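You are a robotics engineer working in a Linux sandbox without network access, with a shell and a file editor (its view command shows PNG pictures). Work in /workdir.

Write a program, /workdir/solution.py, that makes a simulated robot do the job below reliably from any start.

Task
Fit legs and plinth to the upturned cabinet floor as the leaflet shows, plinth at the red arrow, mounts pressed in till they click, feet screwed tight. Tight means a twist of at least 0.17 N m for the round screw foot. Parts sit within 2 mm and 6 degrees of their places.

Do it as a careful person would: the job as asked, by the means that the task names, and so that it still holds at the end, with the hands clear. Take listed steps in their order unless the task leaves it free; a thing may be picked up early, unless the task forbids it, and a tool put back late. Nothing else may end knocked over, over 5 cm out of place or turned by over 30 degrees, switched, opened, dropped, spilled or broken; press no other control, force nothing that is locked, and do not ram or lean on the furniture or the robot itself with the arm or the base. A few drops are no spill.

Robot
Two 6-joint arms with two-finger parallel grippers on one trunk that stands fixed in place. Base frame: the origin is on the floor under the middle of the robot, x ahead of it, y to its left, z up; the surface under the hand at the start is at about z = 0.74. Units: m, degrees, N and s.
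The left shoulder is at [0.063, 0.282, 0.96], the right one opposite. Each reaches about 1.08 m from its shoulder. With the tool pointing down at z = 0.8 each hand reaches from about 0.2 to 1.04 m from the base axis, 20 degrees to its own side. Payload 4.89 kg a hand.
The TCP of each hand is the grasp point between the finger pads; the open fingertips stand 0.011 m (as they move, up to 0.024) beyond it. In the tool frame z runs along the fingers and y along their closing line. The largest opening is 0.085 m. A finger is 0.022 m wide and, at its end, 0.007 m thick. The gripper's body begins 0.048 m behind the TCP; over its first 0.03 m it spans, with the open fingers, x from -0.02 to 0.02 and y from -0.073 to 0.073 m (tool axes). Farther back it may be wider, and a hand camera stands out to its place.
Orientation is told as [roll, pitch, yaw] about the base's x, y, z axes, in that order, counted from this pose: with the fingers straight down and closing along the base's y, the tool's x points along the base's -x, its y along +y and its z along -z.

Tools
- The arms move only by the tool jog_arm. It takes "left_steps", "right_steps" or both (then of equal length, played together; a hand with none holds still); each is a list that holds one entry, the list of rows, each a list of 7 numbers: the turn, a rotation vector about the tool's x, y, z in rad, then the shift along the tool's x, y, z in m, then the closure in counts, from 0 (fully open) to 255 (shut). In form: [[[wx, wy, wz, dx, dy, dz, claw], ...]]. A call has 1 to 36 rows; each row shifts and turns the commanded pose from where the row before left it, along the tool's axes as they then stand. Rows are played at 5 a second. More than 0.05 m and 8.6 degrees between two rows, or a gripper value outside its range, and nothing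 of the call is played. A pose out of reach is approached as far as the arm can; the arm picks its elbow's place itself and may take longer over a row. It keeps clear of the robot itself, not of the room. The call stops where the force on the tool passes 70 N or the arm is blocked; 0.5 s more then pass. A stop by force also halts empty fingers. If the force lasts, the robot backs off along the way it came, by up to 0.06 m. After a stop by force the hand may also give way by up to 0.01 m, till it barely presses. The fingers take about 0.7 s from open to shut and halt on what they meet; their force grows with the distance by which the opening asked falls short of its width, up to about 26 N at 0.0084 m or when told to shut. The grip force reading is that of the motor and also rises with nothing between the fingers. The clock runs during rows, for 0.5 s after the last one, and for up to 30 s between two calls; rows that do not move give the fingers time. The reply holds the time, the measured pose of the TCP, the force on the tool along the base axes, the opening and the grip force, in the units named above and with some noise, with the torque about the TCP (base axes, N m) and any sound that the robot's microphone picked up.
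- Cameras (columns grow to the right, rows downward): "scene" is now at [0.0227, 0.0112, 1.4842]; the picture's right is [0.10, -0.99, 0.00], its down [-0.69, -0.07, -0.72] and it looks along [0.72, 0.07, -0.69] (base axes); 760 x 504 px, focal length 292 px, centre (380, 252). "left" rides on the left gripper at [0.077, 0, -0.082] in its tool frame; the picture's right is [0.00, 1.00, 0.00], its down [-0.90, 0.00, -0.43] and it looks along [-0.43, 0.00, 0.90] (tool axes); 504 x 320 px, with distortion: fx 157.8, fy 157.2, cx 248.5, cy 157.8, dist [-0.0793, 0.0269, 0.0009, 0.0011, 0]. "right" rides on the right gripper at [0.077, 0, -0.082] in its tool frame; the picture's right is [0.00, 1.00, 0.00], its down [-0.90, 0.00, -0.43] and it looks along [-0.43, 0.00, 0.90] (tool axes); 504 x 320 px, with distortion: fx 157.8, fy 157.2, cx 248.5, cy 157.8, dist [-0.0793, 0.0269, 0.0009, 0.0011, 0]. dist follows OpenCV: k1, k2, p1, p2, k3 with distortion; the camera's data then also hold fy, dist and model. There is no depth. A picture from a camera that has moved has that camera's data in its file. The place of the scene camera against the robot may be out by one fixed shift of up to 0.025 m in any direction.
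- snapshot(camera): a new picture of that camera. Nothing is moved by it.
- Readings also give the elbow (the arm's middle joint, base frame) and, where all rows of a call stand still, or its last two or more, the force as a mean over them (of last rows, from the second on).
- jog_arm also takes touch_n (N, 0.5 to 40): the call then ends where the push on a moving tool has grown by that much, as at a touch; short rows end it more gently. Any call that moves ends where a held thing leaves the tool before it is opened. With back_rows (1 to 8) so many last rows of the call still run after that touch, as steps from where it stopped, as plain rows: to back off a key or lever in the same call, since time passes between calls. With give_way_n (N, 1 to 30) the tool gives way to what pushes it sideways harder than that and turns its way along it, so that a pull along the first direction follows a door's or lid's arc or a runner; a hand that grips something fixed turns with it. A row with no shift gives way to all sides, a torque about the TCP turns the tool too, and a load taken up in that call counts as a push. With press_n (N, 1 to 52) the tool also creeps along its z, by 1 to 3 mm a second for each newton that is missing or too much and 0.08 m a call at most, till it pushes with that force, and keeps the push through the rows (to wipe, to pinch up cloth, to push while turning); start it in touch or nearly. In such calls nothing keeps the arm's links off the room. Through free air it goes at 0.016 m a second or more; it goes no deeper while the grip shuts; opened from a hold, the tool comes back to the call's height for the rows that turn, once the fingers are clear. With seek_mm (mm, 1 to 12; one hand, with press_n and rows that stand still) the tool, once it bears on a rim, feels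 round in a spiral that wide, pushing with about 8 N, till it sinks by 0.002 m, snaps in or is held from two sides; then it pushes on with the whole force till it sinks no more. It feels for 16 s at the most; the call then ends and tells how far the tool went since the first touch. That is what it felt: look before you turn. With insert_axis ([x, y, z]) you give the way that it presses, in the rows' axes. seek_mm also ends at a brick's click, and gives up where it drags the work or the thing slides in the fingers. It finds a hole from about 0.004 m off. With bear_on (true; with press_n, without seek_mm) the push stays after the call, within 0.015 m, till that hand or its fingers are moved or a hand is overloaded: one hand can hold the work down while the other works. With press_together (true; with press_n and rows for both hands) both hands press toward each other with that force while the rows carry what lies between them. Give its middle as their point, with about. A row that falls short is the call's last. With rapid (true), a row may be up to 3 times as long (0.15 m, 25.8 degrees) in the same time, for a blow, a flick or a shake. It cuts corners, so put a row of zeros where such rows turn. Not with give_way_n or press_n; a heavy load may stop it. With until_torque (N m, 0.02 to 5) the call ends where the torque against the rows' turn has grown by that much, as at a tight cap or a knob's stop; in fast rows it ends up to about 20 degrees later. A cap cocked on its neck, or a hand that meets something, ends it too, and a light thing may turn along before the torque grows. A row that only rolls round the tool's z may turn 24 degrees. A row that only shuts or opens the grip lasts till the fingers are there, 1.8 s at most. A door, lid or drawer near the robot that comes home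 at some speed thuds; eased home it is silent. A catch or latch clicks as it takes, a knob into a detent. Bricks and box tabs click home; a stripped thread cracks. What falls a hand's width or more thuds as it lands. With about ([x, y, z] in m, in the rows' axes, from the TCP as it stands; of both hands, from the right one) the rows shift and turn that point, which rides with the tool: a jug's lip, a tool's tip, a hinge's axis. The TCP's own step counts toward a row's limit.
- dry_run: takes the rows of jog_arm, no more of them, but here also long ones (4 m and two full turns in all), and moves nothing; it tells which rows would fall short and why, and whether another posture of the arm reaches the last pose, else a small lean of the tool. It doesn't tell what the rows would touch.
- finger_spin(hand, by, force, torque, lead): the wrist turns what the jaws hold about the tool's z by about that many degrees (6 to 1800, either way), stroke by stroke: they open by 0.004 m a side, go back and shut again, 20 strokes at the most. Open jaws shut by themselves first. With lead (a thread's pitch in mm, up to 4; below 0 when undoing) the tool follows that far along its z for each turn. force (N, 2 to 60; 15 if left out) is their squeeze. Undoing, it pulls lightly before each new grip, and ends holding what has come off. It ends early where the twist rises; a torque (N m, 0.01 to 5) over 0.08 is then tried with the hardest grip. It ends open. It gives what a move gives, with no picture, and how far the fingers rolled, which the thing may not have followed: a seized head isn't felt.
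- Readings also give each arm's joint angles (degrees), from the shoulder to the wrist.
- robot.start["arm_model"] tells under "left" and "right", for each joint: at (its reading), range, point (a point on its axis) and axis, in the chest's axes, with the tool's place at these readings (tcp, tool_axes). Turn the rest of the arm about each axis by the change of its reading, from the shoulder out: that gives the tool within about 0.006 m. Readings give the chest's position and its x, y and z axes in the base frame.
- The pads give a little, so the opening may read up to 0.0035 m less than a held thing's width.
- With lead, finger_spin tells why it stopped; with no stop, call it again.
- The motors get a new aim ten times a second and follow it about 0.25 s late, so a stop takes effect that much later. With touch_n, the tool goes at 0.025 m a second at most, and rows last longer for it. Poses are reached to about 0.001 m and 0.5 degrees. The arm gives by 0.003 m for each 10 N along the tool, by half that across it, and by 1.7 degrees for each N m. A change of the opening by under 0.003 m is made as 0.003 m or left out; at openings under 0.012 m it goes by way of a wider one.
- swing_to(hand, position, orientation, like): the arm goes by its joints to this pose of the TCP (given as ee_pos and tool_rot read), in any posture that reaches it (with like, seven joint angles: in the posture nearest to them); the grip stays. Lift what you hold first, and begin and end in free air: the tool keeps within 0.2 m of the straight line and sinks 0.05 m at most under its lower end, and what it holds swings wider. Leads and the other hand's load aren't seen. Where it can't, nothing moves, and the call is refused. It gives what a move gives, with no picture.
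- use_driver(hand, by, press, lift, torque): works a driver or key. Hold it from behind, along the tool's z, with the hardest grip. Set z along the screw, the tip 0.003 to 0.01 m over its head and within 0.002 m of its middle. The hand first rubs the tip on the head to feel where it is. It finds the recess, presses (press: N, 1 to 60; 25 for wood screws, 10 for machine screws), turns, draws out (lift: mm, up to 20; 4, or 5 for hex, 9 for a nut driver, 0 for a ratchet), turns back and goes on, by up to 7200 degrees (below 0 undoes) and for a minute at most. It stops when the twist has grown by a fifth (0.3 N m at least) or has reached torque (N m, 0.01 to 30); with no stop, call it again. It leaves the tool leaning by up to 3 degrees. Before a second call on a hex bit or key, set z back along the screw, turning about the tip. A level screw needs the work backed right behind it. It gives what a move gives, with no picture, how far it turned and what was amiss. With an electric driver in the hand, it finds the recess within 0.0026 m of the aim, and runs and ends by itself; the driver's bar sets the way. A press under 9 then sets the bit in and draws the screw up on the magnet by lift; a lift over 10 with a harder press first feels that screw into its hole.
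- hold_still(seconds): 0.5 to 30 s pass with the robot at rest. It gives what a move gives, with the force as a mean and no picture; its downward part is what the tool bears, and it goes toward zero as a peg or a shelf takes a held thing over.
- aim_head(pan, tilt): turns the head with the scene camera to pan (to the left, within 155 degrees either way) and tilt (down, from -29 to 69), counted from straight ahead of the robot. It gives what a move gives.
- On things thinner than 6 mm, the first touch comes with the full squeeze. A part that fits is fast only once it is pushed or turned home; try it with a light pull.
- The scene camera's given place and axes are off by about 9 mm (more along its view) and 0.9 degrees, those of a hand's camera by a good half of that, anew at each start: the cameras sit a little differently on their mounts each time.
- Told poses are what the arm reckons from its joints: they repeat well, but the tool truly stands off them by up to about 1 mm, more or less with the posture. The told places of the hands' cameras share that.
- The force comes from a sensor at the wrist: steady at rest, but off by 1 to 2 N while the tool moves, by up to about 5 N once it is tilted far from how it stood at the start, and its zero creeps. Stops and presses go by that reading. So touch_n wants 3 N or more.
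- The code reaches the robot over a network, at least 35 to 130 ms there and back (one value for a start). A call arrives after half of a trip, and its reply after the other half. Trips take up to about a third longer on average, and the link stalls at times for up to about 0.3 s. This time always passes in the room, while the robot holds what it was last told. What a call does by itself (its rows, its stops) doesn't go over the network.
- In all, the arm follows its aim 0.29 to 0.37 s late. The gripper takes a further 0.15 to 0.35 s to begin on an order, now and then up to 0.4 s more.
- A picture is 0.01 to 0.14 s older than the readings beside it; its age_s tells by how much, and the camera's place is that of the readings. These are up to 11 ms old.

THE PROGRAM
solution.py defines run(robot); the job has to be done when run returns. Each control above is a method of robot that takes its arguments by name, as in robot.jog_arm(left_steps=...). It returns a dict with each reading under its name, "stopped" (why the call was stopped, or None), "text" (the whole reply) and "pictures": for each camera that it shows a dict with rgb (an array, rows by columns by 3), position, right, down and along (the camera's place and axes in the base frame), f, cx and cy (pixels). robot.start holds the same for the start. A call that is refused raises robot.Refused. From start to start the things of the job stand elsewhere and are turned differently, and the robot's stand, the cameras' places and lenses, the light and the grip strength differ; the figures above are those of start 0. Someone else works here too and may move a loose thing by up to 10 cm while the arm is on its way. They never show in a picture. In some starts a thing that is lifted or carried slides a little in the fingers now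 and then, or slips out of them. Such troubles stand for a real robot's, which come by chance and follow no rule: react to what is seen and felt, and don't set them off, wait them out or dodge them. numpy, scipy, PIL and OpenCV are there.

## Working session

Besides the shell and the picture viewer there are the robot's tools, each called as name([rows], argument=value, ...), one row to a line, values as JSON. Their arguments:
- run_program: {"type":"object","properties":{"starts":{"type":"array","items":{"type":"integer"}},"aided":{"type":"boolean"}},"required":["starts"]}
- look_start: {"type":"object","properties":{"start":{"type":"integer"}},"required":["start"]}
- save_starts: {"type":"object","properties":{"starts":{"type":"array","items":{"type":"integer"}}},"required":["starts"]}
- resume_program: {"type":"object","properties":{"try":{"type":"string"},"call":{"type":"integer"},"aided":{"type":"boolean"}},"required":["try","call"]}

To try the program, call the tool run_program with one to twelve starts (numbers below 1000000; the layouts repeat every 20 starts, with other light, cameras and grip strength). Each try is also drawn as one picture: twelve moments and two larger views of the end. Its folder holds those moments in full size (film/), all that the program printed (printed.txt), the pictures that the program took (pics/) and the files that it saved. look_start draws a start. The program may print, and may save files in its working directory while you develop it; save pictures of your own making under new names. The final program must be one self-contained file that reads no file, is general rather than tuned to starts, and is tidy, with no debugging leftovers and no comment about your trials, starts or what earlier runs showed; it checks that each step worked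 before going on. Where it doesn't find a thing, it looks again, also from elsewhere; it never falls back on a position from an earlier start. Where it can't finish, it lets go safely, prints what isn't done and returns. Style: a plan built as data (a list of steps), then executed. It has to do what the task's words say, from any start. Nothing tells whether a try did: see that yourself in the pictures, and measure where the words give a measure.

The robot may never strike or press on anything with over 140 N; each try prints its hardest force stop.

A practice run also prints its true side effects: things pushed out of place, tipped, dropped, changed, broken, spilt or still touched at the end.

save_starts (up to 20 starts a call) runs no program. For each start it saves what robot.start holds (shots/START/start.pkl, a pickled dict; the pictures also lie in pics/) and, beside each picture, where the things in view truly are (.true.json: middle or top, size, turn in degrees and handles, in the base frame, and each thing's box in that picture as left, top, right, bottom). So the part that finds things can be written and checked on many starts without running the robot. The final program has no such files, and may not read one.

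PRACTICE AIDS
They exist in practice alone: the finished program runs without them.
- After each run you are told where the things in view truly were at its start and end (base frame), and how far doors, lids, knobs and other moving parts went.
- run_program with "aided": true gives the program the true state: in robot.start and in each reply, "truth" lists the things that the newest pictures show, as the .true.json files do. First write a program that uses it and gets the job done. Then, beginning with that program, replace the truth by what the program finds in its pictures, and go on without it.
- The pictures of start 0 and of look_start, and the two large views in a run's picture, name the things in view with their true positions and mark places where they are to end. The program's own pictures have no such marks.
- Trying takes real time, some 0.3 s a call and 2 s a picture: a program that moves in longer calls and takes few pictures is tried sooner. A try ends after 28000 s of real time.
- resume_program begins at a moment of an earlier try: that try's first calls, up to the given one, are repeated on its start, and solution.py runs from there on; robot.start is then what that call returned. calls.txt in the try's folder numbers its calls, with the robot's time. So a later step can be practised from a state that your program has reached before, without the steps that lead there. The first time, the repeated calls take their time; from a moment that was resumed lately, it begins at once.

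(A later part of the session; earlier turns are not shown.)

View /tmp/m.jpg

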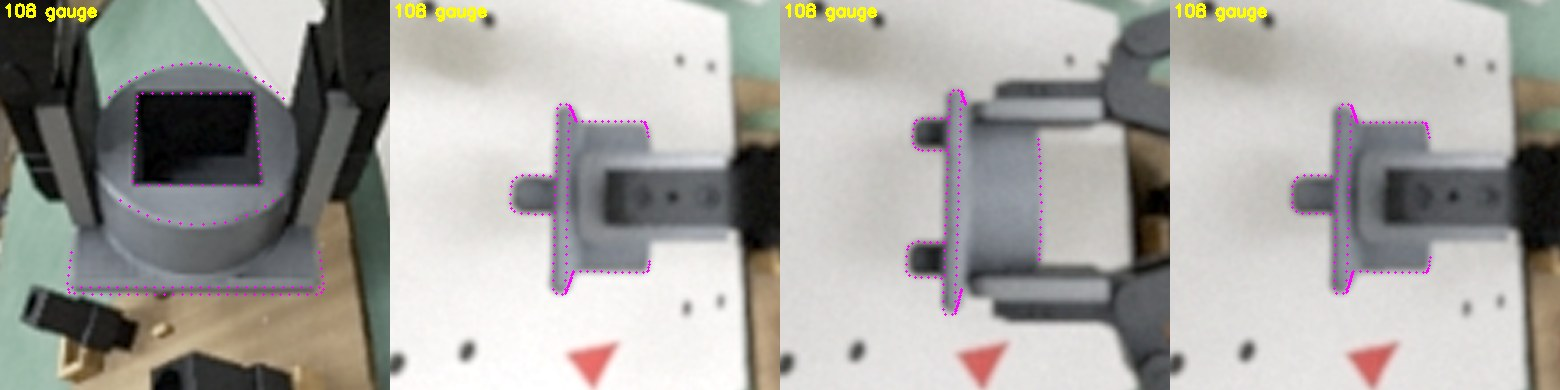

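```bash
cd /workdir; ls dev dev_014; wc -l dev/m*.py; cat dev/m0_head.py dev/m1_shapes.py
```

```text
dev:
__pycache__
base0.py
build.py
cal0.py
col0.py
debug.py
delta1.pkl
dims.py
exp.py
floor0.py
lib.py
look.py
m0_head.py
m1_shapes.py
m2_vision.py
m3_find.py
m4_arm.py
m5_bench.py
m6_grasps.py
m7_job.py
m8_plan.py
mont.py
sub.py
survey_solution.py
t1.py
t2.py
t_blob.py
t_cal.py
t_det.py
t_grip0.py
t_ortho.py
t_plan.py
t_sift.py
t_stock.py
t_stock2.py
t_tray.py
x_seek.py

dev_014:
__pycache__
base0.py
build.py
cal0.py
col0.py
debug.py
delta1.pkl
dims.py
exp.py
floor0.py
lib.py
look.py
m0_head.py
m1_shapes.py
m2_vision.py
m3_find.py
m4_arm.py
m5_bench.py
m6_grasps.py
m7_job.py
m8_plan.py
mont.py
sub.py
survey_solution.py
t1.py
t2.py
t_blob.py
t_cal.py
t_det.py
t_grip0.py
t_ortho.py
t_plan.py
t_sift.py
t_stock.py
t_stock2.py
t_tray.py
   93 dev/m0_head.py
  208 dev/m1_shapes.py
  356 dev/m2_vision.py
  164 dev/m3_find.py
  196 dev/m4_arm.py
  121 dev/m5_bench.py
  160 dev/m6_grasps.py
  370 dev/m7_job.py
   36 dev/m8_plan.py
   12 dev/mont.py
 1716 total
"""Fits mounts, legs, catches, feet, plinth and vent to the upturned cabinet floor.

Poses are 4 x 4 matrices in metres; shapes are given in millimetres.
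"""
import collections
import functools
import itertools

import cv2
import numpy as np
from scipy import ndimage
from scipy.optimize import linear_sum_assignment
from scipy.spatial.distance import cdist
from scipy.spatial.transform import Rotation

cv2.setNumThreads(1)

MM = 0.001
TABLE_Z = 0.74
FLOOR_Z = TABLE_Z + 0.02
UP = np.array([0.0, 0.0, 1.0])
norm = np.linalg.norm
inv = np.linalg.inv


class Trouble(Exception):
    """A step did not work out."""


# ---------------------------------------------------------------- geometry

def shift(x=0.0, y=0.0, z=0.0):
    T = np.eye(4)
    T[:3, 3] = x, y, z
    return T


def twist(rotvec):
    T = np.eye(4)
    T[:3, :3] = cv2.Rodrigues(np.asarray(rotvec, float))[0]
    return T


def turn(axis, degrees):
    return twist(np.eye(3)["xyz".index(axis)] * np.radians(degrees))


def rotvec_of(T):
    return Rotation.from_matrix(T[:3, :3]).as_rotvec()


def apply(T, points):
    return points @ T[:3, :3].T + T[:3, 3]


def placed(T, position):
    """The orientation of T at another position."""
    T = T.copy()
    T[:3, 3] = position
    return T


def unit(v):
    return v / (norm(v, axis=-1, keepdims=True) + 1e-12)


def angle(a, b):
    return np.degrees(np.arccos(np.clip(unit(a) @ unit(b), -1, 1)))


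def apart(A, B):
    """Distance in metres and angle in degrees between two poses."""
    cosine = ((A[:3, :3] * B[:3, :3]).sum() - 1) / 2
    return norm(A[:3, 3] - B[:3, 3]), np.degrees(np.arccos(np.clip(cosine, -1, 1)))


def between(A, B, fraction):
    T = A @ twist(rotvec_of(inv(A) @ B) * fraction)
    return placed(T, A[:3, 3] + (B[:3, 3] - A[:3, 3]) * fraction)


def lifted(poses, height):
    return shift(z=height) @ poses


def backed(tools, distance):
    """The tool poses drawn back along their fingers."""
    return tools @ shift(z=-distance)


def heading(T):
    return np.degrees(np.arctan2(T[1, 0], T[0, 0]))


# ------------------------------------------------------------------ shapes

DARK, GREY, ORANGE, GREEN, WHITE, WOOD, SHINY = range(7)


class Solid:
    """A convex piece, square or round: rings (z, half x[, half y]) stacked about a point (x, y).

    A hole is only a dark patch with a rim, on the level of its last ring.
    """

    def __init__(self, tone, rings, sides=4, at=(0, 0), hole=False, pose=np.eye(4)):
        self.tone, self.hole, self.round = tone, hole, sides > 4
        z, rx, ry = np.array([(r[0], r[1], r[-1]) for r in rings]).T * MM
        around = (np.arange(sides) + 0.5) * 2 * np.pi / sides
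        grow = 2 / (1 + np.cos(np.pi / sides)) if self.round else np.sqrt(2)
        self.frame = pose @ shift(at[0] * MM, at[1] * MM, (z[0] + z[-1]) / 2)
        self.half = np.array([rx.max(), ry.max(), (z[-1] - z[0]) / 2])
        V = apply(self.frame, np.dstack([np.outer(rx, grow * np.cos(around)), np.outer(ry, grow * np.sin(around)),
                                         np.outer(z - (z[0] + z[-1]) / 2, np.ones(sides))]))
        W = np.roll(V, -1, 1)
        walls = unit(np.cross(unit(W - V)[:-1], unit(V[1:] - V[:-1])))
        lid = np.tile(pose[:3, 2], (1, sides, 1))
        faces = np.concatenate([-lid, walls, lid])
        self.corners = V.reshape(-1, 3)
        self.normals = np.vstack([walls.reshape(-1, 3), -lid[0, 0], lid[0, 0]])
        self.offsets = (self.corners @ self.normals.T).max(0)
        if hole:
            self.edges = np.stack([V[-1], W[-1], lid[0], lid[0]], 1)
        else:
            self.edges = np.vstack([np.stack([V, W, faces[:-1], faces[1:]], 2).reshape(-1, 4, 3),
                                    np.stack([V[:-1], V[1:], np.roll(walls, 1, 1), walls], 2).reshape(-1, 4, 3)])

    def holds(self, points):
        return (points @ self.normals.T < self.offsets).all(1)

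    def distance(self, points):
        """Signed distance of points from the box or cylinder round this piece."""
        q = np.abs((points - self.frame[:3, 3]) @ self.frame[:3, :3])
        if self.round:
            q[..., 0], q[..., 1] = np.hypot(q[..., 0], q[..., 1]), -1
        q -= self.half
        return norm(np.maximum(q, 0), axis=-1) + np.minimum(q.max(-1), 0)

    def crossings(self, points, rays):
        """Where the lines through the points enter and leave this piece, in lengths of their rays."""
        slope = rays @ self.normals.T + 1e-15
        t = (self.offsets - points @ self.normals.T) / slope
        return np.where(slope < 0, t, -np.inf).max(1), np.where(slope > 0, t, np.inf).min(1)

    def skin(self, pitch, rng):
        """Points spread over the surface, with their normals."""
        x, y, z = self.half
        count = int(8 * (x * y + y * z + z * x) / pitch ** 2) + 12
        rays = (unit(rng.normal(size=(count, 3))) * self.half) @ self.frame[:3, :3].T
        reach = (self.offsets - self.normals @ self.frame[:3, 3]) / np.maximum(rays @ self.normals.T, 1e-12)
        return self.frame[:3, 3] + rays * reach.min(1)[:, None], self.normals[reach.argmin(1)]


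def box(tone, xs, ys, zs, **more):
    half = (abs(xs[1] - xs[0]) / 2, abs(ys[1] - ys[0]) / 2)
    return Solid(tone, [(zs[0], *half), (zs[1], *half)], at=(np.mean(xs), np.mean(ys)), **more)


def square_ring(tone, at, outer, inner, zs):
    (x, y), (ox, oy), (ix, iy) = at, outer, inner
    return ([box(tone, (x - ox, x + ox), (y + s * iy, y + s * oy), zs) for s in (1, -1)]
            + [box(tone, (x + s * ix, x + s * ox), (y - iy, y + iy), zs) for s in (1, -1)])


class Shape:
    """A rigid thing: its pieces, sample points on its edges and its surface, and the ways it can rest.

    rests are turns (about x, about y) out of the upright pose; symmetry counts the turns about z that look alike.
    """

    def __init__(self, name, solids, symmetry=1, rests=((0, 0),), pitch=2 * MM):
        self.name, self.symmetry, self.tone = name, symmetry, solids[0].tone
        self.solids = [s for s in solids if not s.hole]
        self.rests = [turn("x", a) @ turn("y", b) for a, b in rests]
        self.corners = np.vstack([s.corners for s in self.solids])
        self.middle = (self.corners.max(0) + self.corners.min(0)) / 2
        self.radius = norm(self.corners - self.middle, axis=1).max()
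        self.aspects = {}
        edges, skins, rng = [], [], np.random.default_rng(0)
        for solid in solids:
            others = [s for s in self.solids if s is not solid]
            counts = np.maximum(1, np.round(norm(solid.edges[:, 1] - solid.edges[:, 0], axis=1) / pitch)).astype(int)
            start, end, n1, n2 = np.repeat(solid.edges, counts, 0).transpose(1, 0, 2)
            points = start + (end - start) * np.concatenate([(np.arange(c) + 0.5) / c for c in counts])[:, None]
            keep = np.ones(len(points), bool)
            for other, side in itertools.product(others, (0.3 * MM, -0.3 * MM)):
                if other.tone == solid.tone and not solid.hole:
                    keep &= ~other.holds(points + side * unit(n1 - n2))
            sharp = ((n1 * n2).sum(1) < 0.5) | solid.hole
            edges.append([a[keep] for a in (points, unit(end - start), n1, n2, sharp, keep * solid.tone)])
            points, normals = solid.skin(2 * pitch, rng)
            keep = normals @ solid.frame[:3, 2] > 0.9 if solid.hole else np.ones(len(points), bool)
            for other in solids:
                if other is not solid and not solid.hole:
                    keep &= ~other.holds(points + normals * (-0.2 * MM if other.hole else 0.2 * MM))
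            skins.append([a[keep] for a in (points, normals, keep * solid.tone)])
        self.points, self.tangents, self.n1, self.n2, self.sharp, self.edge_tones = map(np.concatenate, zip(*edges))
        self.skin, self.skin_normals, self.skin_tones = map(np.concatenate, zip(*skins))

    def distance(self, points):
        return np.min([s.distance(points) for s in self.solids], 0)

    def blocking(self, points, eye):
        """For each point: whether this shape lies before it, and whether behind it, as seen from eye."""
        before, behind = np.zeros((2, len(points)), bool)
        for solid in self.solids:
            enter, leave = solid.crossings(points, eye - points)
            before |= (enter < leave) & (leave > 0.002) & (enter < 1)
            behind |= (enter < leave) & (leave <= 0.002)
        return before, behind

    def aspect(self, eye):
        """What shows from eye: edge samples, which of them lie on the outline, and surface samples."""
        rays = eye - self.points
        front1, front2 = (rays * self.n1).sum(1) > 0, (rays * self.n2).sum(1) > 0
        edges = np.flatnonzero((front1 ^ front2) | (front1 & self.sharp))
        skin = np.flatnonzero((unit(eye - self.skin) * self.skin_normals).sum(1) > 0.2)
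        probes = np.vstack([self.points[edges] + 0.1 * MM * (self.n1 + self.n2)[edges],
                            self.skin[skin] + 0.2 * MM * self.skin_normals[skin]])
        before, behind = self.blocking(probes, eye)
        outline = (front1 ^ front2)[edges] & ~behind[:len(edges)]
        return edges[~before[:len(edges)]], outline[~before[:len(edges)]], skin[~before[len(edges):]]

    def rough_aspect(self, eye):
        """A few samples of the aspect from about that direction, always equally many."""
        key = tuple(np.round(unit(eye - self.middle) * 4.5).astype(int))
        if key not in self.aspects:
            edges, outline, skin = self.aspect(self.middle + unit(np.array(key) + 0.01) * 0.3)
            self.aspects[key] = [a[np.linspace(0, len(a) - 1, n).astype(int)]
                                 for a, n in ((edges, 48), (edges[outline], 16), (skin, 20))]
        return self.aspects[key]

    def alike(self, pose):
        """The poses that look the same as this one."""
        return [pose @ turn("z", 360 * k / self.symmetry) for k in range(self.symmetry)]


# The floor's origin is the middle of its upper face; its arrow points along -y.
SITES = [(x, y) for y in (-78, 92) for x in (-98, 98)]
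HOLES = np.array([(x + dx, y, 0) for x, y in SITES for dx in (-18, 18)]) * MM
FLOOR = Shape("floor", [
    box(WHITE, (-140, 140), (-140, 140), (-20, 0)),
    *[Solid(DARK, [(-1, 4.9), (0, 4.9)], 20, hole[:2] / MM, hole=True) for hole in HOLES],
], pitch=8 * MM)

MOUNT = Shape("mount", [
    box(GREY, (-27.8, 27.8), (-22.9, 22.9), (0.4, 3.4)),
    Solid(GREY, [(3, 21.4), (24.8, 21.4)], 32),
    Solid(DARK, [(24, 12.3), (24.8, 12.3)], hole=True),
    *[Solid(GREY, [(-11.8, 3.7), (-10.3, 4.8), (1, 4.8)], 10, (x, 0)) for x in (-18, 18)],
], 2, [(0, 0), (28, 0), (53, 0), (96, 0), (0, 15), (0, 29), (15, 15), (-15, 15), (0, 100), (180, 0), (140, 0)])

LEG = Shape("leg", [
    Solid(DARK, [(-19.8, 9.9), (-16.8, 12), (1, 12)]),
    box(DARK, (-16.7, 16.7), (-16.7, 16.7), (0, 22)),
    Solid(DARK, [(21, 13.9), (58, 13.9), (61, 12.1)]),
    Solid(DARK, [(60, 9.1), (61, 9.1)], 24, hole=True),
], 4, [(0, 0), (90, 0), (78, 0), (102, 0), (180, 0)])

CATCH = Shape("catch", [
    *square_ring(ORANGE, (0, 0), (19.3, 19.3), (14.2, 14.2), (0, 15.8)),
    box(ORANGE, (-5.2, 5.2), (-36, -19), (0.1, 14.4)),
    box(ORANGE, (-10.9, 10.9), (-39.4, -35.4), (0, 14)),
], 1, [(0, 0), (14, 0), (-14, 0), (0, 18), (0, -18), (0, 90), (0, -90), (-90, 0)])

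FOOT = Shape("foot", [
    Solid(DARK, [(0.3, 25.4), (11.4, 25.4)], 32),
    Solid(DARK, [(-24, 7), (-22, 8.6), (1, 8.6)], 16),
], 36, [(0, 0), (28, 0), (53, 0), (75, 0), (100, 0), (180, 0)])

PLINTH = Shape("plinth", [
    box(GREEN, (-139.6, 139.6), (-8, 8), (0, 54)),
    *[box(GREEN, (s * 58.4, s * 139.6), (-8, 8), (54, 97.8)) for s in (1, -1)],
    *[box(DARK, (x + a, x + b), (8, 16.8), (z, 71.6))
      for x in (-98, 98) for a, b, z in ((-16.9, -5.7, 42), (5.7, 16.9, 42), (-5.7, 5.7, 66))],
], 1, [(0, 0), (90, 0), (-97, 0)], 3 * MM)

VENT = Shape("vent", [
    box(DARK, (-58, 58), (-8.5, 8.5), (0, 44)),
    *[box(SHINY, (-64.8, 64.8), (s * 8.5, s * 10.9), (-6, 44)) for s in (1, -1)],
], 2, [(0, 0), (90, 0), (180, 0)], 3 * MM)


def tray(half_y, legs, feet, mounts, pad, pins):
    """A tray with the nests that its parts come in; its origin is the middle of its upper face."""
    solids = [box(WOOD, (-137.5, 137.5), (-half_y, half_y), (-9, 0)), Solid(WOOD, [(0, 13), (5, 13)], at=pad)]
    solids += [Solid(WOOD, [(0, 3, 7), (10, 3, 7)], at=at) for at in pins]
    for spots, (x, y), height in ((legs, (20.3, 20.3), 19.3), (feet, (18, 18), 23), (mounts, (14, 32), 11.3)):
        for at in spots:
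            solids += [Solid(WOOD, [(0, x, y), (height, x, y)], at=at),
                       Solid(DARK, [(height - 1, x - 8, y - 8), (height, x - 8, y - 8)], at=at, hole=True)]
    return Shape("tray", solids, pitch=5 * MM)


TRAYS = [tray(139.5, [(96, 108), (0, -96)], [(0, 98), (0, 4)], [(-98, 100), (-98, 8)], (-90, -90),
              itertools.product((83, 113), (8, -87))),
         tray(145, [(0, 120), (0, 52)], [(0, -26), (0, -112)], [(-98, -10), (-98, -104)], (-90, 90),
              itertools.product((86, 110), (60, -60)))]

# The leaflet's origin is the middle of its lower edge; it leans back toward +x.
LEAFLET = Shape("leaflet", [box(WHITE, (0, 2), (-210, 210), (0, 290), pose=turn("y", 20))], pitch=8 * MM)
```

```bash
cd /workdir; cat dev/m2_vision.py
```

```text
# ------------------------------------------------------------------ vision

LEVELS = (0, 9 * MM, 20 * MM)  # the table, a tray, the floor


def ramp(x, low, high):
    return np.clip((x - low) / (high - low), 0, 1)


def fingertip(gap):
    """How far the fingertips stand beyond the TCP at this opening."""
    return np.sqrt(0.0575 ** 2 - (gap / 2 - 0.0055) ** 2) - 0.033


class View:
    """One picture, its corrected camera, and the colour and edge maps drawn from it.

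    hands lists the hands in it as (told tool pose, opening); frame takes told places to the ones worked with.
    Views that are given one and the same error share a camera whose place is mended as shapes are fitted to them.
    """

    def __init__(self, picture, offset=np.zeros(6), white=np.ones(3), hands=(), frame=np.eye(4), error=None):
        self.picture, self.white, self.hands, self.frame, self.error = picture, white, hands, frame, error
        self.told = np.eye(4)
        self.told[:3] = np.column_stack([picture[k] for k in ("right", "down", "along", "position")])
        self.focal = np.array([picture["f"], picture.get("fy", picture["f"])])
        self.centre = np.array([picture["cx"], picture["cy"]])
        self.dist = np.array(picture.get("dist", np.zeros(5)), float)
        self.size = np.array(picture["rgb"].shape[1::-1])
        self.correct(offset)

    def correct(self, offset):
        self.pose = self.frame @ self.told @ shift(*offset[:3]) @ twist(offset[3:])

    @property
    def eye(self):
        return self.pose[:3, 3] if self.error is None else apply(self.pose, self.error)

    def project(self, points):
        c = (points - self.eye) @ self.pose[:3, :3]
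        depth = np.maximum(c[..., 2], 0.005)
        x, y = np.clip(c[..., 0] / depth, -4, 4), np.clip(c[..., 1] / depth, -4, 4)
        k1, k2, p1, p2, k3 = self.dist
        r = x * x + y * y
        bulge = np.maximum(1 + r * (k1 + r * (k2 + r * k3)), 0.6)
        bent = np.stack([x * bulge + 2 * p1 * x * y + p2 * (r + 2 * x * x),
                         y * bulge + 2 * p2 * x * y + p1 * (r + 2 * y * y)], -1)
        return bent * self.focal + self.centre

    def slopes(self, points):
        """Pixels of the points, and the pixels that each moves by per metre along the base axes."""
        pixels = self.project(points[..., None, :] + np.vstack([np.zeros(3), np.eye(3) * 1e-5]))
        return pixels[..., 0, :], (pixels[..., 1:, :] - pixels[..., :1, :]) / 1e-5

    def on_level(self, pixels, z):
        rays = cv2.undistortPoints(((pixels - self.centre) / self.focal)[:, None], np.eye(3), self.dist)[:, 0]
        rays = np.column_stack([rays, np.ones(len(rays))]) @ self.pose[:3, :3].T
        return self.eye + rays * (z - self.eye[2]) / rays[:, 2:]

    def index(self, pixels):
        """Flat indices into the maps; pixels outside the picture fall on its blanked border."""
        u = np.clip(pixels + 0.5, 0, self.size - 1).astype(np.int32)
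        return u[..., 1] * self.size[0] + u[..., 0]

    def free(self):
        """1 where the picture shows the room, 0 on its border and on the hands."""
        mask = np.zeros(self.size[::-1], np.uint8)
        mask[2:-2, 2:-2] = 1
        for tool, gap in self.hands:
            half, tip = gap / 2, fingertip(gap)
            blocks = [((-0.0115, 0.0115), (half, half + 0.008), (tip - 0.04, tip)),
                      ((-0.0125, 0.0125), (half, half + 0.013), (tip - 0.04, tip - 0.018)),
                      ((-0.02, 0.02), (half + 0.003, half + 0.034), (-0.06, tip - 0.036)),
                      ((-0.02, 0.02), (0, 0.075), (-0.075, -0.055))]
            for block, side in itertools.product(blocks, (1, -1)):
                corners = np.array(list(itertools.product(*block))) * (1, side, 1)
                pixels = np.clip(self.project(apply(self.frame @ tool, corners)), -3000, 3000).round().astype(np.int32)
                cv2.fillConvexPoly(mask, cv2.convexHull(pixels), 0)
            mask = cv2.erode(mask, np.ones((3, 3), np.uint8))
        return mask.ravel()

    def colours(self):
        """Brightness and two colour differences, after white balance."""
        r, g, b = cv2.split(self.picture["rgb"] / self.white.astype(np.float32))
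        return np.dstack([(r + g + b) / 3, 1.2 * (r - g), 1.2 * (b - g)])

    def tones(self):
        """For each tone, how well each pixel fits it (0 to 255)."""
        rgb = cv2.GaussianBlur(self.picture["rgb"] / self.white.astype(np.float32), (0, 0), 0.7).reshape(-1, 3)
        red, blue = np.log((rgb[:, ::2] + 18) / (rgb[:, 1:2] + 18)).T
        greenness, warmth, light = -(red + blue) / 2, red - blue, rgb.mean(1)
        bench = (greenness > 0.07) & (red < -0.06) & (self.free > 0)
        level, tint = (np.median(light[bench]), np.median(greenness[bench])) if bench.sum() > 1500 else (120, 0.15)
        light = light / np.clip(level, 80, 200)
        green = ramp(greenness, 0.35 * tint, 0.7 * tint) * ramp(-red, 0, 0.05)
        warm = ramp(warmth, 0.12, 0.3)
        plain = (1 - green) * (1 - warm)
        glaring = ramp(red + 0.45 * blue, 0, 0.05) * ramp(red, 0.1, 0.15) * ramp(light, 0.8, 1)
        orange = np.maximum(ramp(red + 0.25 * np.minimum(light, 1), 0.5, 0.65), 0.7 * glaring)
        dark = (1 - ramp(light, 0.42, 0.7)) * np.maximum(plain, 1 - ramp(light, 0.12, 0.25))
        maps = [dark, plain * ramp(light, 0.15, 0.45) * (1 - ramp(light, 1.45, 1.7)), orange, green,
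                plain * ramp(light, 0.9, 1.15), warm * (1 - orange), 0.7 + 0 * light]
        return (np.array(maps) * 255).astype(np.uint8) * self.free

    def grain(self):
        """Edge strength (up to 1) with twice the edge normal's angle, as a complex number for each pixel."""
        smooth = cv2.GaussianBlur(self.colours, (0, 0), 0.8)
        dx, dy = cv2.Sobel(smooth, -1, 1, 0) / 8, cv2.Sobel(smooth, -1, 0, 1) / 8
        tensor = np.dstack([(dx * dx - dy * dy).sum(2), 2 * (dx * dy).sum(2)])
        tensor /= norm(tensor, axis=2, keepdims=True) + 16
        return cv2.GaussianBlur(tensor, (0, 0), 0.8).view(np.complex64).ravel() * self.free


class Part:
    """A thing on the bench: its shape, its pose, and how well that matched the pictures."""

    def __init__(self, shape, pose, score=0.0):
        self.shape, self.pose, self.score = shape, pose, score

    @property
    def middle(self):
        return apply(self.pose, self.shape.middle)

    @property
    def bounds(self):
        corners = apply(self.pose, self.shape.corners)
        return corners.min(0), corners.max(0)

    def distance(self, points):
        return self.shape.distance((points - self.pose[:3, 3]) @ self.pose[:3, :3])


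def visible(shape, pose, view, others):
    """The shape's aspect in a view, less what the fingers and the other parts hide."""
    edges, outline, skin = shape.aspect(apply(inv(pose), view.eye))
    points = apply(pose, np.vstack([shape.points[edges], shape.skin[skin]]))
    keep = view.free[view.index(view.project(points))] > 0
    middle = apply(pose, shape.middle)
    sight = unit(view.eye - middle)
    for other in others:
        offset = other.middle - middle
        if norm(offset - sight * max(offset @ sight, 0)) < shape.radius + other.shape.radius:
            back = inv(other.pose)
            keep &= ~other.shape.blocking(apply(back, points), apply(back, view.eye))[0]
    return edges[keep[:len(edges)]], outline[keep[:len(edges)]], skin[keep[len(edges):]]


def edge_normals(shape, edges, rotation, slopes):
    """Picture normals of the edge samples, pointing outward on the outline."""
    along = ((shape.tangents[edges] @ rotation)[..., None] * slopes).sum(-2)
    normals = unit(along[..., ::-1] * (-1, 1))
    outward = (((shape.n1 + shape.n2)[edges] @ rotation)[..., None] * slopes).sum(-2)
    return normals * np.where((normals * outward).sum(-1, keepdims=True) < 0, -1, 1)


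def find_edges(view, pixels, normals, tones, reach):
    """The best edge within reach pixels along each normal: its offset and how much to trust it.

    Where a tone is given (not SHINY), the edge should have that tone on its inner side.
    """
    steps = np.arange(-reach - 1.5, reach + 1.6, 0.5)
    lines = pixels[:, None] + normals[:, None] * steps[:, None]
    profile = sum(cv2.remap(view.colours, (lines + k * normals[:, None, ::-1] * (-1, 1)).astype(np.float32), None,
                            cv2.INTER_CUBIC if reach <= 2 else cv2.INTER_LINEAR) for k in (-1, 0, 1)) / 3
    rise = norm(profile[:, 4:] - profile[:, :-4], axis=2)
    before, peak, after = rise[:, :-2], rise[:, 1:-1], rise[:, 2:]
    index = view.index(lines)
    member = view.tones[tones[:, None], index] / 255
    fitting = np.where((tones == SHINY)[:, None], 1, 0.3 + 0.7 * member[:, :-6] * (1 - 0.6 * member[:, 6:]))
    worth = ((peak >= before) & (peak > after)) * peak / (peak + 12) * fitting * view.free[index[:, 6:]]
    best = np.arange(len(pixels)), (worth * np.exp(-(steps[3:-3] / reach) ** 2)).argmax(1)
    fine = 0.25 * (before - after)[best] / np.minimum((before - 2 * peak + after)[best], -1e-6)
    return steps[3:-3][best[1]] + np.clip(fine, -0.5, 0.5), worth[best] * peak[best] / (peak[best] + 15)


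def refine(shape, pose, views, others=(), reaches=(4, 3, 2, 2), slack=(9, 9, 9, 20, 20, 20)):
    """Pulls a pose onto the edges in the views; slack (mm, degrees) is how far it may be off along and about the axes."""
    spread = np.r_[np.array(slack[:3]) * MM, np.radians(slack[3:]), np.full(3, 1.5 * MM)]
    first, error = Part(shape, pose), next((v.error for v in views if v.error is not None), np.zeros(3))
    for count, reach in enumerate(reaches):
        if count % 2 == 0:
            aspects = [visible(shape, pose, view, others) for view in views]
        middle, rows = apply(pose, shape.middle), []
        for view, (edges, outline, _) in zip(views, aspects):
            if len(edges) > 8:
                points = apply(pose, shape.points[edges])
                pixels, slopes = view.slopes(points)
                normals = edge_normals(shape, edges, pose[:3, :3].T, slopes)
                push = (slopes * normals[:, None]).sum(2)
                found = find_edges(view, pixels, normals, np.where(outline, shape.edge_tones[edges], SHINY), reach)
                rows.append(np.column_stack([push, np.cross(points - middle, push),
                                             -push @ view.pose[:3, :3] * (view.error is not None), *found]))
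        if not rows:
            break
        rows = np.vstack(rows)
        J, offsets, trust = rows[:, :9] * spread, rows[:, 9], rows[:, 10]
        drift, step = np.r_[middle - first.middle, rotvec_of(pose @ inv(first.pose)), error] / spread, np.zeros(9)
        for _ in range(4):
            weights = trust / (1 + ((offsets - J @ step) / (0.35 * reach)) ** 2) / max(reach - 1, 1)
            step = np.linalg.solve((J.T * weights) @ J + np.eye(9), J.T @ (weights * offsets) - drift)
        step *= spread
        pose = shift(*(middle + step[:3])) @ twist(step[3:6]) @ shift(*-middle) @ pose
        error += step[6:]
    return pose


def match(shape, pose, views, others=()):
    """How well a pose fits the views, from 0 to 1: edges in place, the right tone inside, another tone outside."""
    sums, counts = np.zeros(4), np.full(4, 5.0)
    for view in views:
        edges, outline, skin = visible(shape, pose, view, others)
        if len(edges) > 8:
            pixels, slopes = view.slopes(apply(pose, shape.points[edges]))
            normals = edge_normals(shape, edges, pose[:3, :3].T, slopes)
            offsets, trust = find_edges(view, pixels, normals, np.full(len(edges), SHINY), 2)
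            aligned = (view.grain[view.index(pixels)] * (normals @ (1, -1j)) ** 2).real
            hits = np.exp(-(offsets / 0.9) ** 2) * ramp(trust, 0.03, 0.3) * ramp(aligned, -0.1, 0.15)
            tones, spots = shape.skin_tones[skin], view.index(view.project(apply(pose, shape.skin[skin])))
            outside = view.tones[shape.edge_tones[edges], view.index(pixels + 2.5 * normals)][outline] / 255
            brackets = view.tones[DARK:GREY + 1, spots[tones == DARK]].max(0) / 255
            terms = hits, view.tones[tones, spots] / 255, 1 - outside, brackets - 0.4
            sums += [t.sum() for t in terms]
            counts += [len(t) for t in terms]
    edge, inside, outside, brackets = sums / counts
    return edge * (0.2 + 0.8 * inside) * (0.85 + 0.8 * brackets if shape is PLINTH else 0.6 + 0.4 * outside)


def scan(shape, poses, moves, views, count, spacing):
    """The few of the poses that fit the views best, each shifted by the best of the moves, spacing degrees apart."""
    R, origins = poses[:, :3, :3].transpose(0, 2, 1), poses[:, :3, 3]
    scores = np.zeros((len(poses), len(moves)))
    for view in views:
        eyes = (R @ (view.eye - origins)[..., None])[..., 0]
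        edges, outline, skin = map(np.array, zip(*map(shape.rough_aspect, eyes)))
        slopes = view.slopes((shape.middle @ R + origins).mean(0))[1]
        offsets = np.round(moves @ slopes).astype(np.int32) @ np.array([1, view.size[0]], np.int32)

        def lookup(maps, points, nudge=0.0, layer=0):
            index = view.index(view.project(points @ R + origins[:, None]) + nudge) + layer * len(view.free)
            return maps.take(index.astype(np.int32)[..., None] + offsets, mode="clip")

        phases = (edge_normals(shape, edges, R, slopes) @ (1, -1j)).astype(np.complex64) ** 2
        scores += (phases[:, None] @ lookup(view.grain, shape.points[edges]))[:, 0].real / edges.shape[1]
        scores += lookup(view.tones, shape.skin[skin], 0, shape.skin_tones[skin]).mean(1, np.float32) * 0.5 / 255
        nudge = 3 * edge_normals(shape, outline, R, slopes)
        scores -= lookup(view.tones, shape.points[outline], nudge, shape.tone).mean(1, np.float32) * 0.2 / 255
    found = []
    for k in np.argsort(-scores.max(1))[:30]:
        pose = shift(*moves[scores[k].argmax()]) @ poses[k]
        if len(found) < count and all(apart(pose, twin)[1] > spacing for p in found for twin in shape.alike(p)):
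            found.append(pose)
    return found


def guesses(shape, spot, views, spread=12 * MM, count=4):
    """The best few of many rough poses near a spot: each way of resting, at every heading, on each level."""
    turns = [turn("z", yaw) @ rest for rest in shape.rests
             for yaw in np.arange(0, 360 / shape.symmetry if abs(rest[2, 2]) > 0.99 else 360, 15)]
    poses = [placed(T, np.r_[(spot - apply(T, shape.middle))[:2], TABLE_Z - apply(T, shape.corners)[:, 2].min()]) for T in turns]
    steps = np.linspace(-spread, spread, 7)
    return scan(shape, np.array(poses), np.array(list(itertools.product(steps, steps, LEVELS))), views, count, 20)


def slips(shape, grip, views):
    """The best few of the rough poses that a part may have slid and tipped to between the pads."""
    poses = [turn("y", pitch) @ twin for twin in twins(shape, grip) for pitch in range(-44, 45, 4)]
    moves = np.array(list(itertools.product(range(-18, 19, 2), [0], range(-10, 31, 2)))) * MM
    return scan(shape, np.array(poses), moves, views, 3, 7)


def twins(shape, pose):
    """This pose and the ones that are easily mistaken for it."""
    flip = {PLINTH: turn("z", 180), VENT: shift(z=38 * MM) @ turn("x", 180), LEG: shift(z=41 * MM) @ turn("x", 180)}
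    return [pose, pose @ flip[shape]] if shape in flip else [pose]


def best_views(views, point, count):
    """The nearest views that show the surroundings of a point."""
    around = point + np.vstack([np.eye(3), -np.eye(3)]) * 0.02
    showing = [v for v in views if v.free[v.index(v.project(around))].sum() >= 5]
    return sorted(showing, key=lambda v: norm(v.eye - point))[:count]


def best_fit(shape, poses, views, others=(), slack=(9, 9, 9, 20, 20, 20)):
    """The part that comes of refining the most promising of several rough poses."""
    refined = (refine(shape, pose, views, others, (4, 3, 2, 2), slack) for pose in poses)
    pose = refine(shape, max(refined, key=lambda p: match(shape, p, views, others)), views, others, (2, 2, 1.5, 1), slack)
    return Part(shape, pose, match(shape, pose, views, others))


def plan_grid(centre, half_x, half_y, z, pitch):
    x, y = np.meshgrid(np.arange(-half_x, half_x, pitch), np.arange(-half_y, half_y, pitch), indexing="ij")
    return np.dstack([x + centre[0], y + centre[1], np.full_like(x, z)])


def peaks(scores, width, least):
    """Indices of the local maxima above least, best first."""
    found = np.argwhere((scores == ndimage.maximum_filter(scores, width)) & (scores > least))
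    return sorted(map(tuple, found), key=lambda k: -scores[k])


def blobs(views, tone, centre, reach):
    """Spots within reach (x, y) of centre where the views agree on a small lump of this tone."""
    grids = np.array([plan_grid(centre, *reach, TABLE_Z + h * MM, 5 * MM) for h in (17, 30, 43, 65)])
    votes, voters = np.zeros((2, *grids.shape[:3]), np.float32)
    for view in views:
        index = view.index(view.project(grids))
        weight = view.free[index] * ramp(norm(grids - view.eye, axis=-1), 0.6, 0.35)
        votes += weight * view.tones[tone][index] / 255
        voters += weight
    share = (votes / (voters + 0.3)) ** 2
    lumps = (ndimage.gaussian_filter(share, (0, 2, 2)) - ndimage.gaussian_filter(share, (0, 7, 7))).max(0)
    return [grids[1][k] for k in peaks(lumps, 7, 0.05)]


def outline_guesses(shape, views, centre, reach, count=3):
    """Rough poses of a long shape: where the rim of its top matches the edges that the views agree on."""
    found = []
    for rest, level in itertools.product(shape.rests, LEVELS):
        points, tangents = apply(rest, shape.points), shape.tangents @ rest[:3, :3].T
        low, high = points[:, 2].min(), points[:, 2].max()
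        rim = (points[:, 2] > high - 3 * MM) & (np.abs(tangents[:, 2]) < 0.3)
        grid = plan_grid(centre, *reach, TABLE_Z + level + high - low, 4 * MM)
        votes, voters = np.zeros(grid.shape[:2], np.complex64), 0.5
        for view in views:
            pixels = view.project(grid)
            index = view.index(pixels)
            across, along = (np.gradient(pixels, axis=k) @ (1, 1j) for k in (0, 1))
            grain = view.grain[index]
            normal = np.exp(-0.5j * np.angle(grain))
            weight = view.free[index] * ramp(norm(grid - view.eye, axis=-1), 0.6, 0.35)
            votes += weight * np.abs(grain) * np.exp(2j * np.angle((normal * across).real + 1j * (normal * along).real))
            voters += weight
        spectrum = np.fft.fft2((votes / voters).astype(np.complex64))
        for yaw in range(0, 360 if shape.symmetry == 1 or abs(rest[2, 2]) < 0.5 else 180, 4):
            spin = np.exp(1j * np.radians(yaw))
            cells = points[rim, :2] @ (1, 1j) * spin / (4 * MM)
            stencil = np.zeros(grid.shape[:2], np.complex64)
            np.add.at(stencil, (cells.real.round().astype(int), cells.imag.round().astype(int)),
                      -(tangents[rim, :2] @ (1, 1j) * spin) ** 2 / rim.sum())
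            scores = np.fft.ifft2(spectrum * np.fft.fft2(stencil).conj()).real
            k = np.unravel_index(scores.argmax(), scores.shape)
            found.append((scores[k], placed(turn("z", yaw) @ rest, grid[k] - UP * high)))
    poses = []
    for _, pose in sorted(found, key=lambda f: -f[0]):
        if len(poses) < count and all(apart(pose, p)[0] > 0.02 or apart(pose, p)[1] > 15 for p in poses):
            poses.append(pose)
    return poses
```

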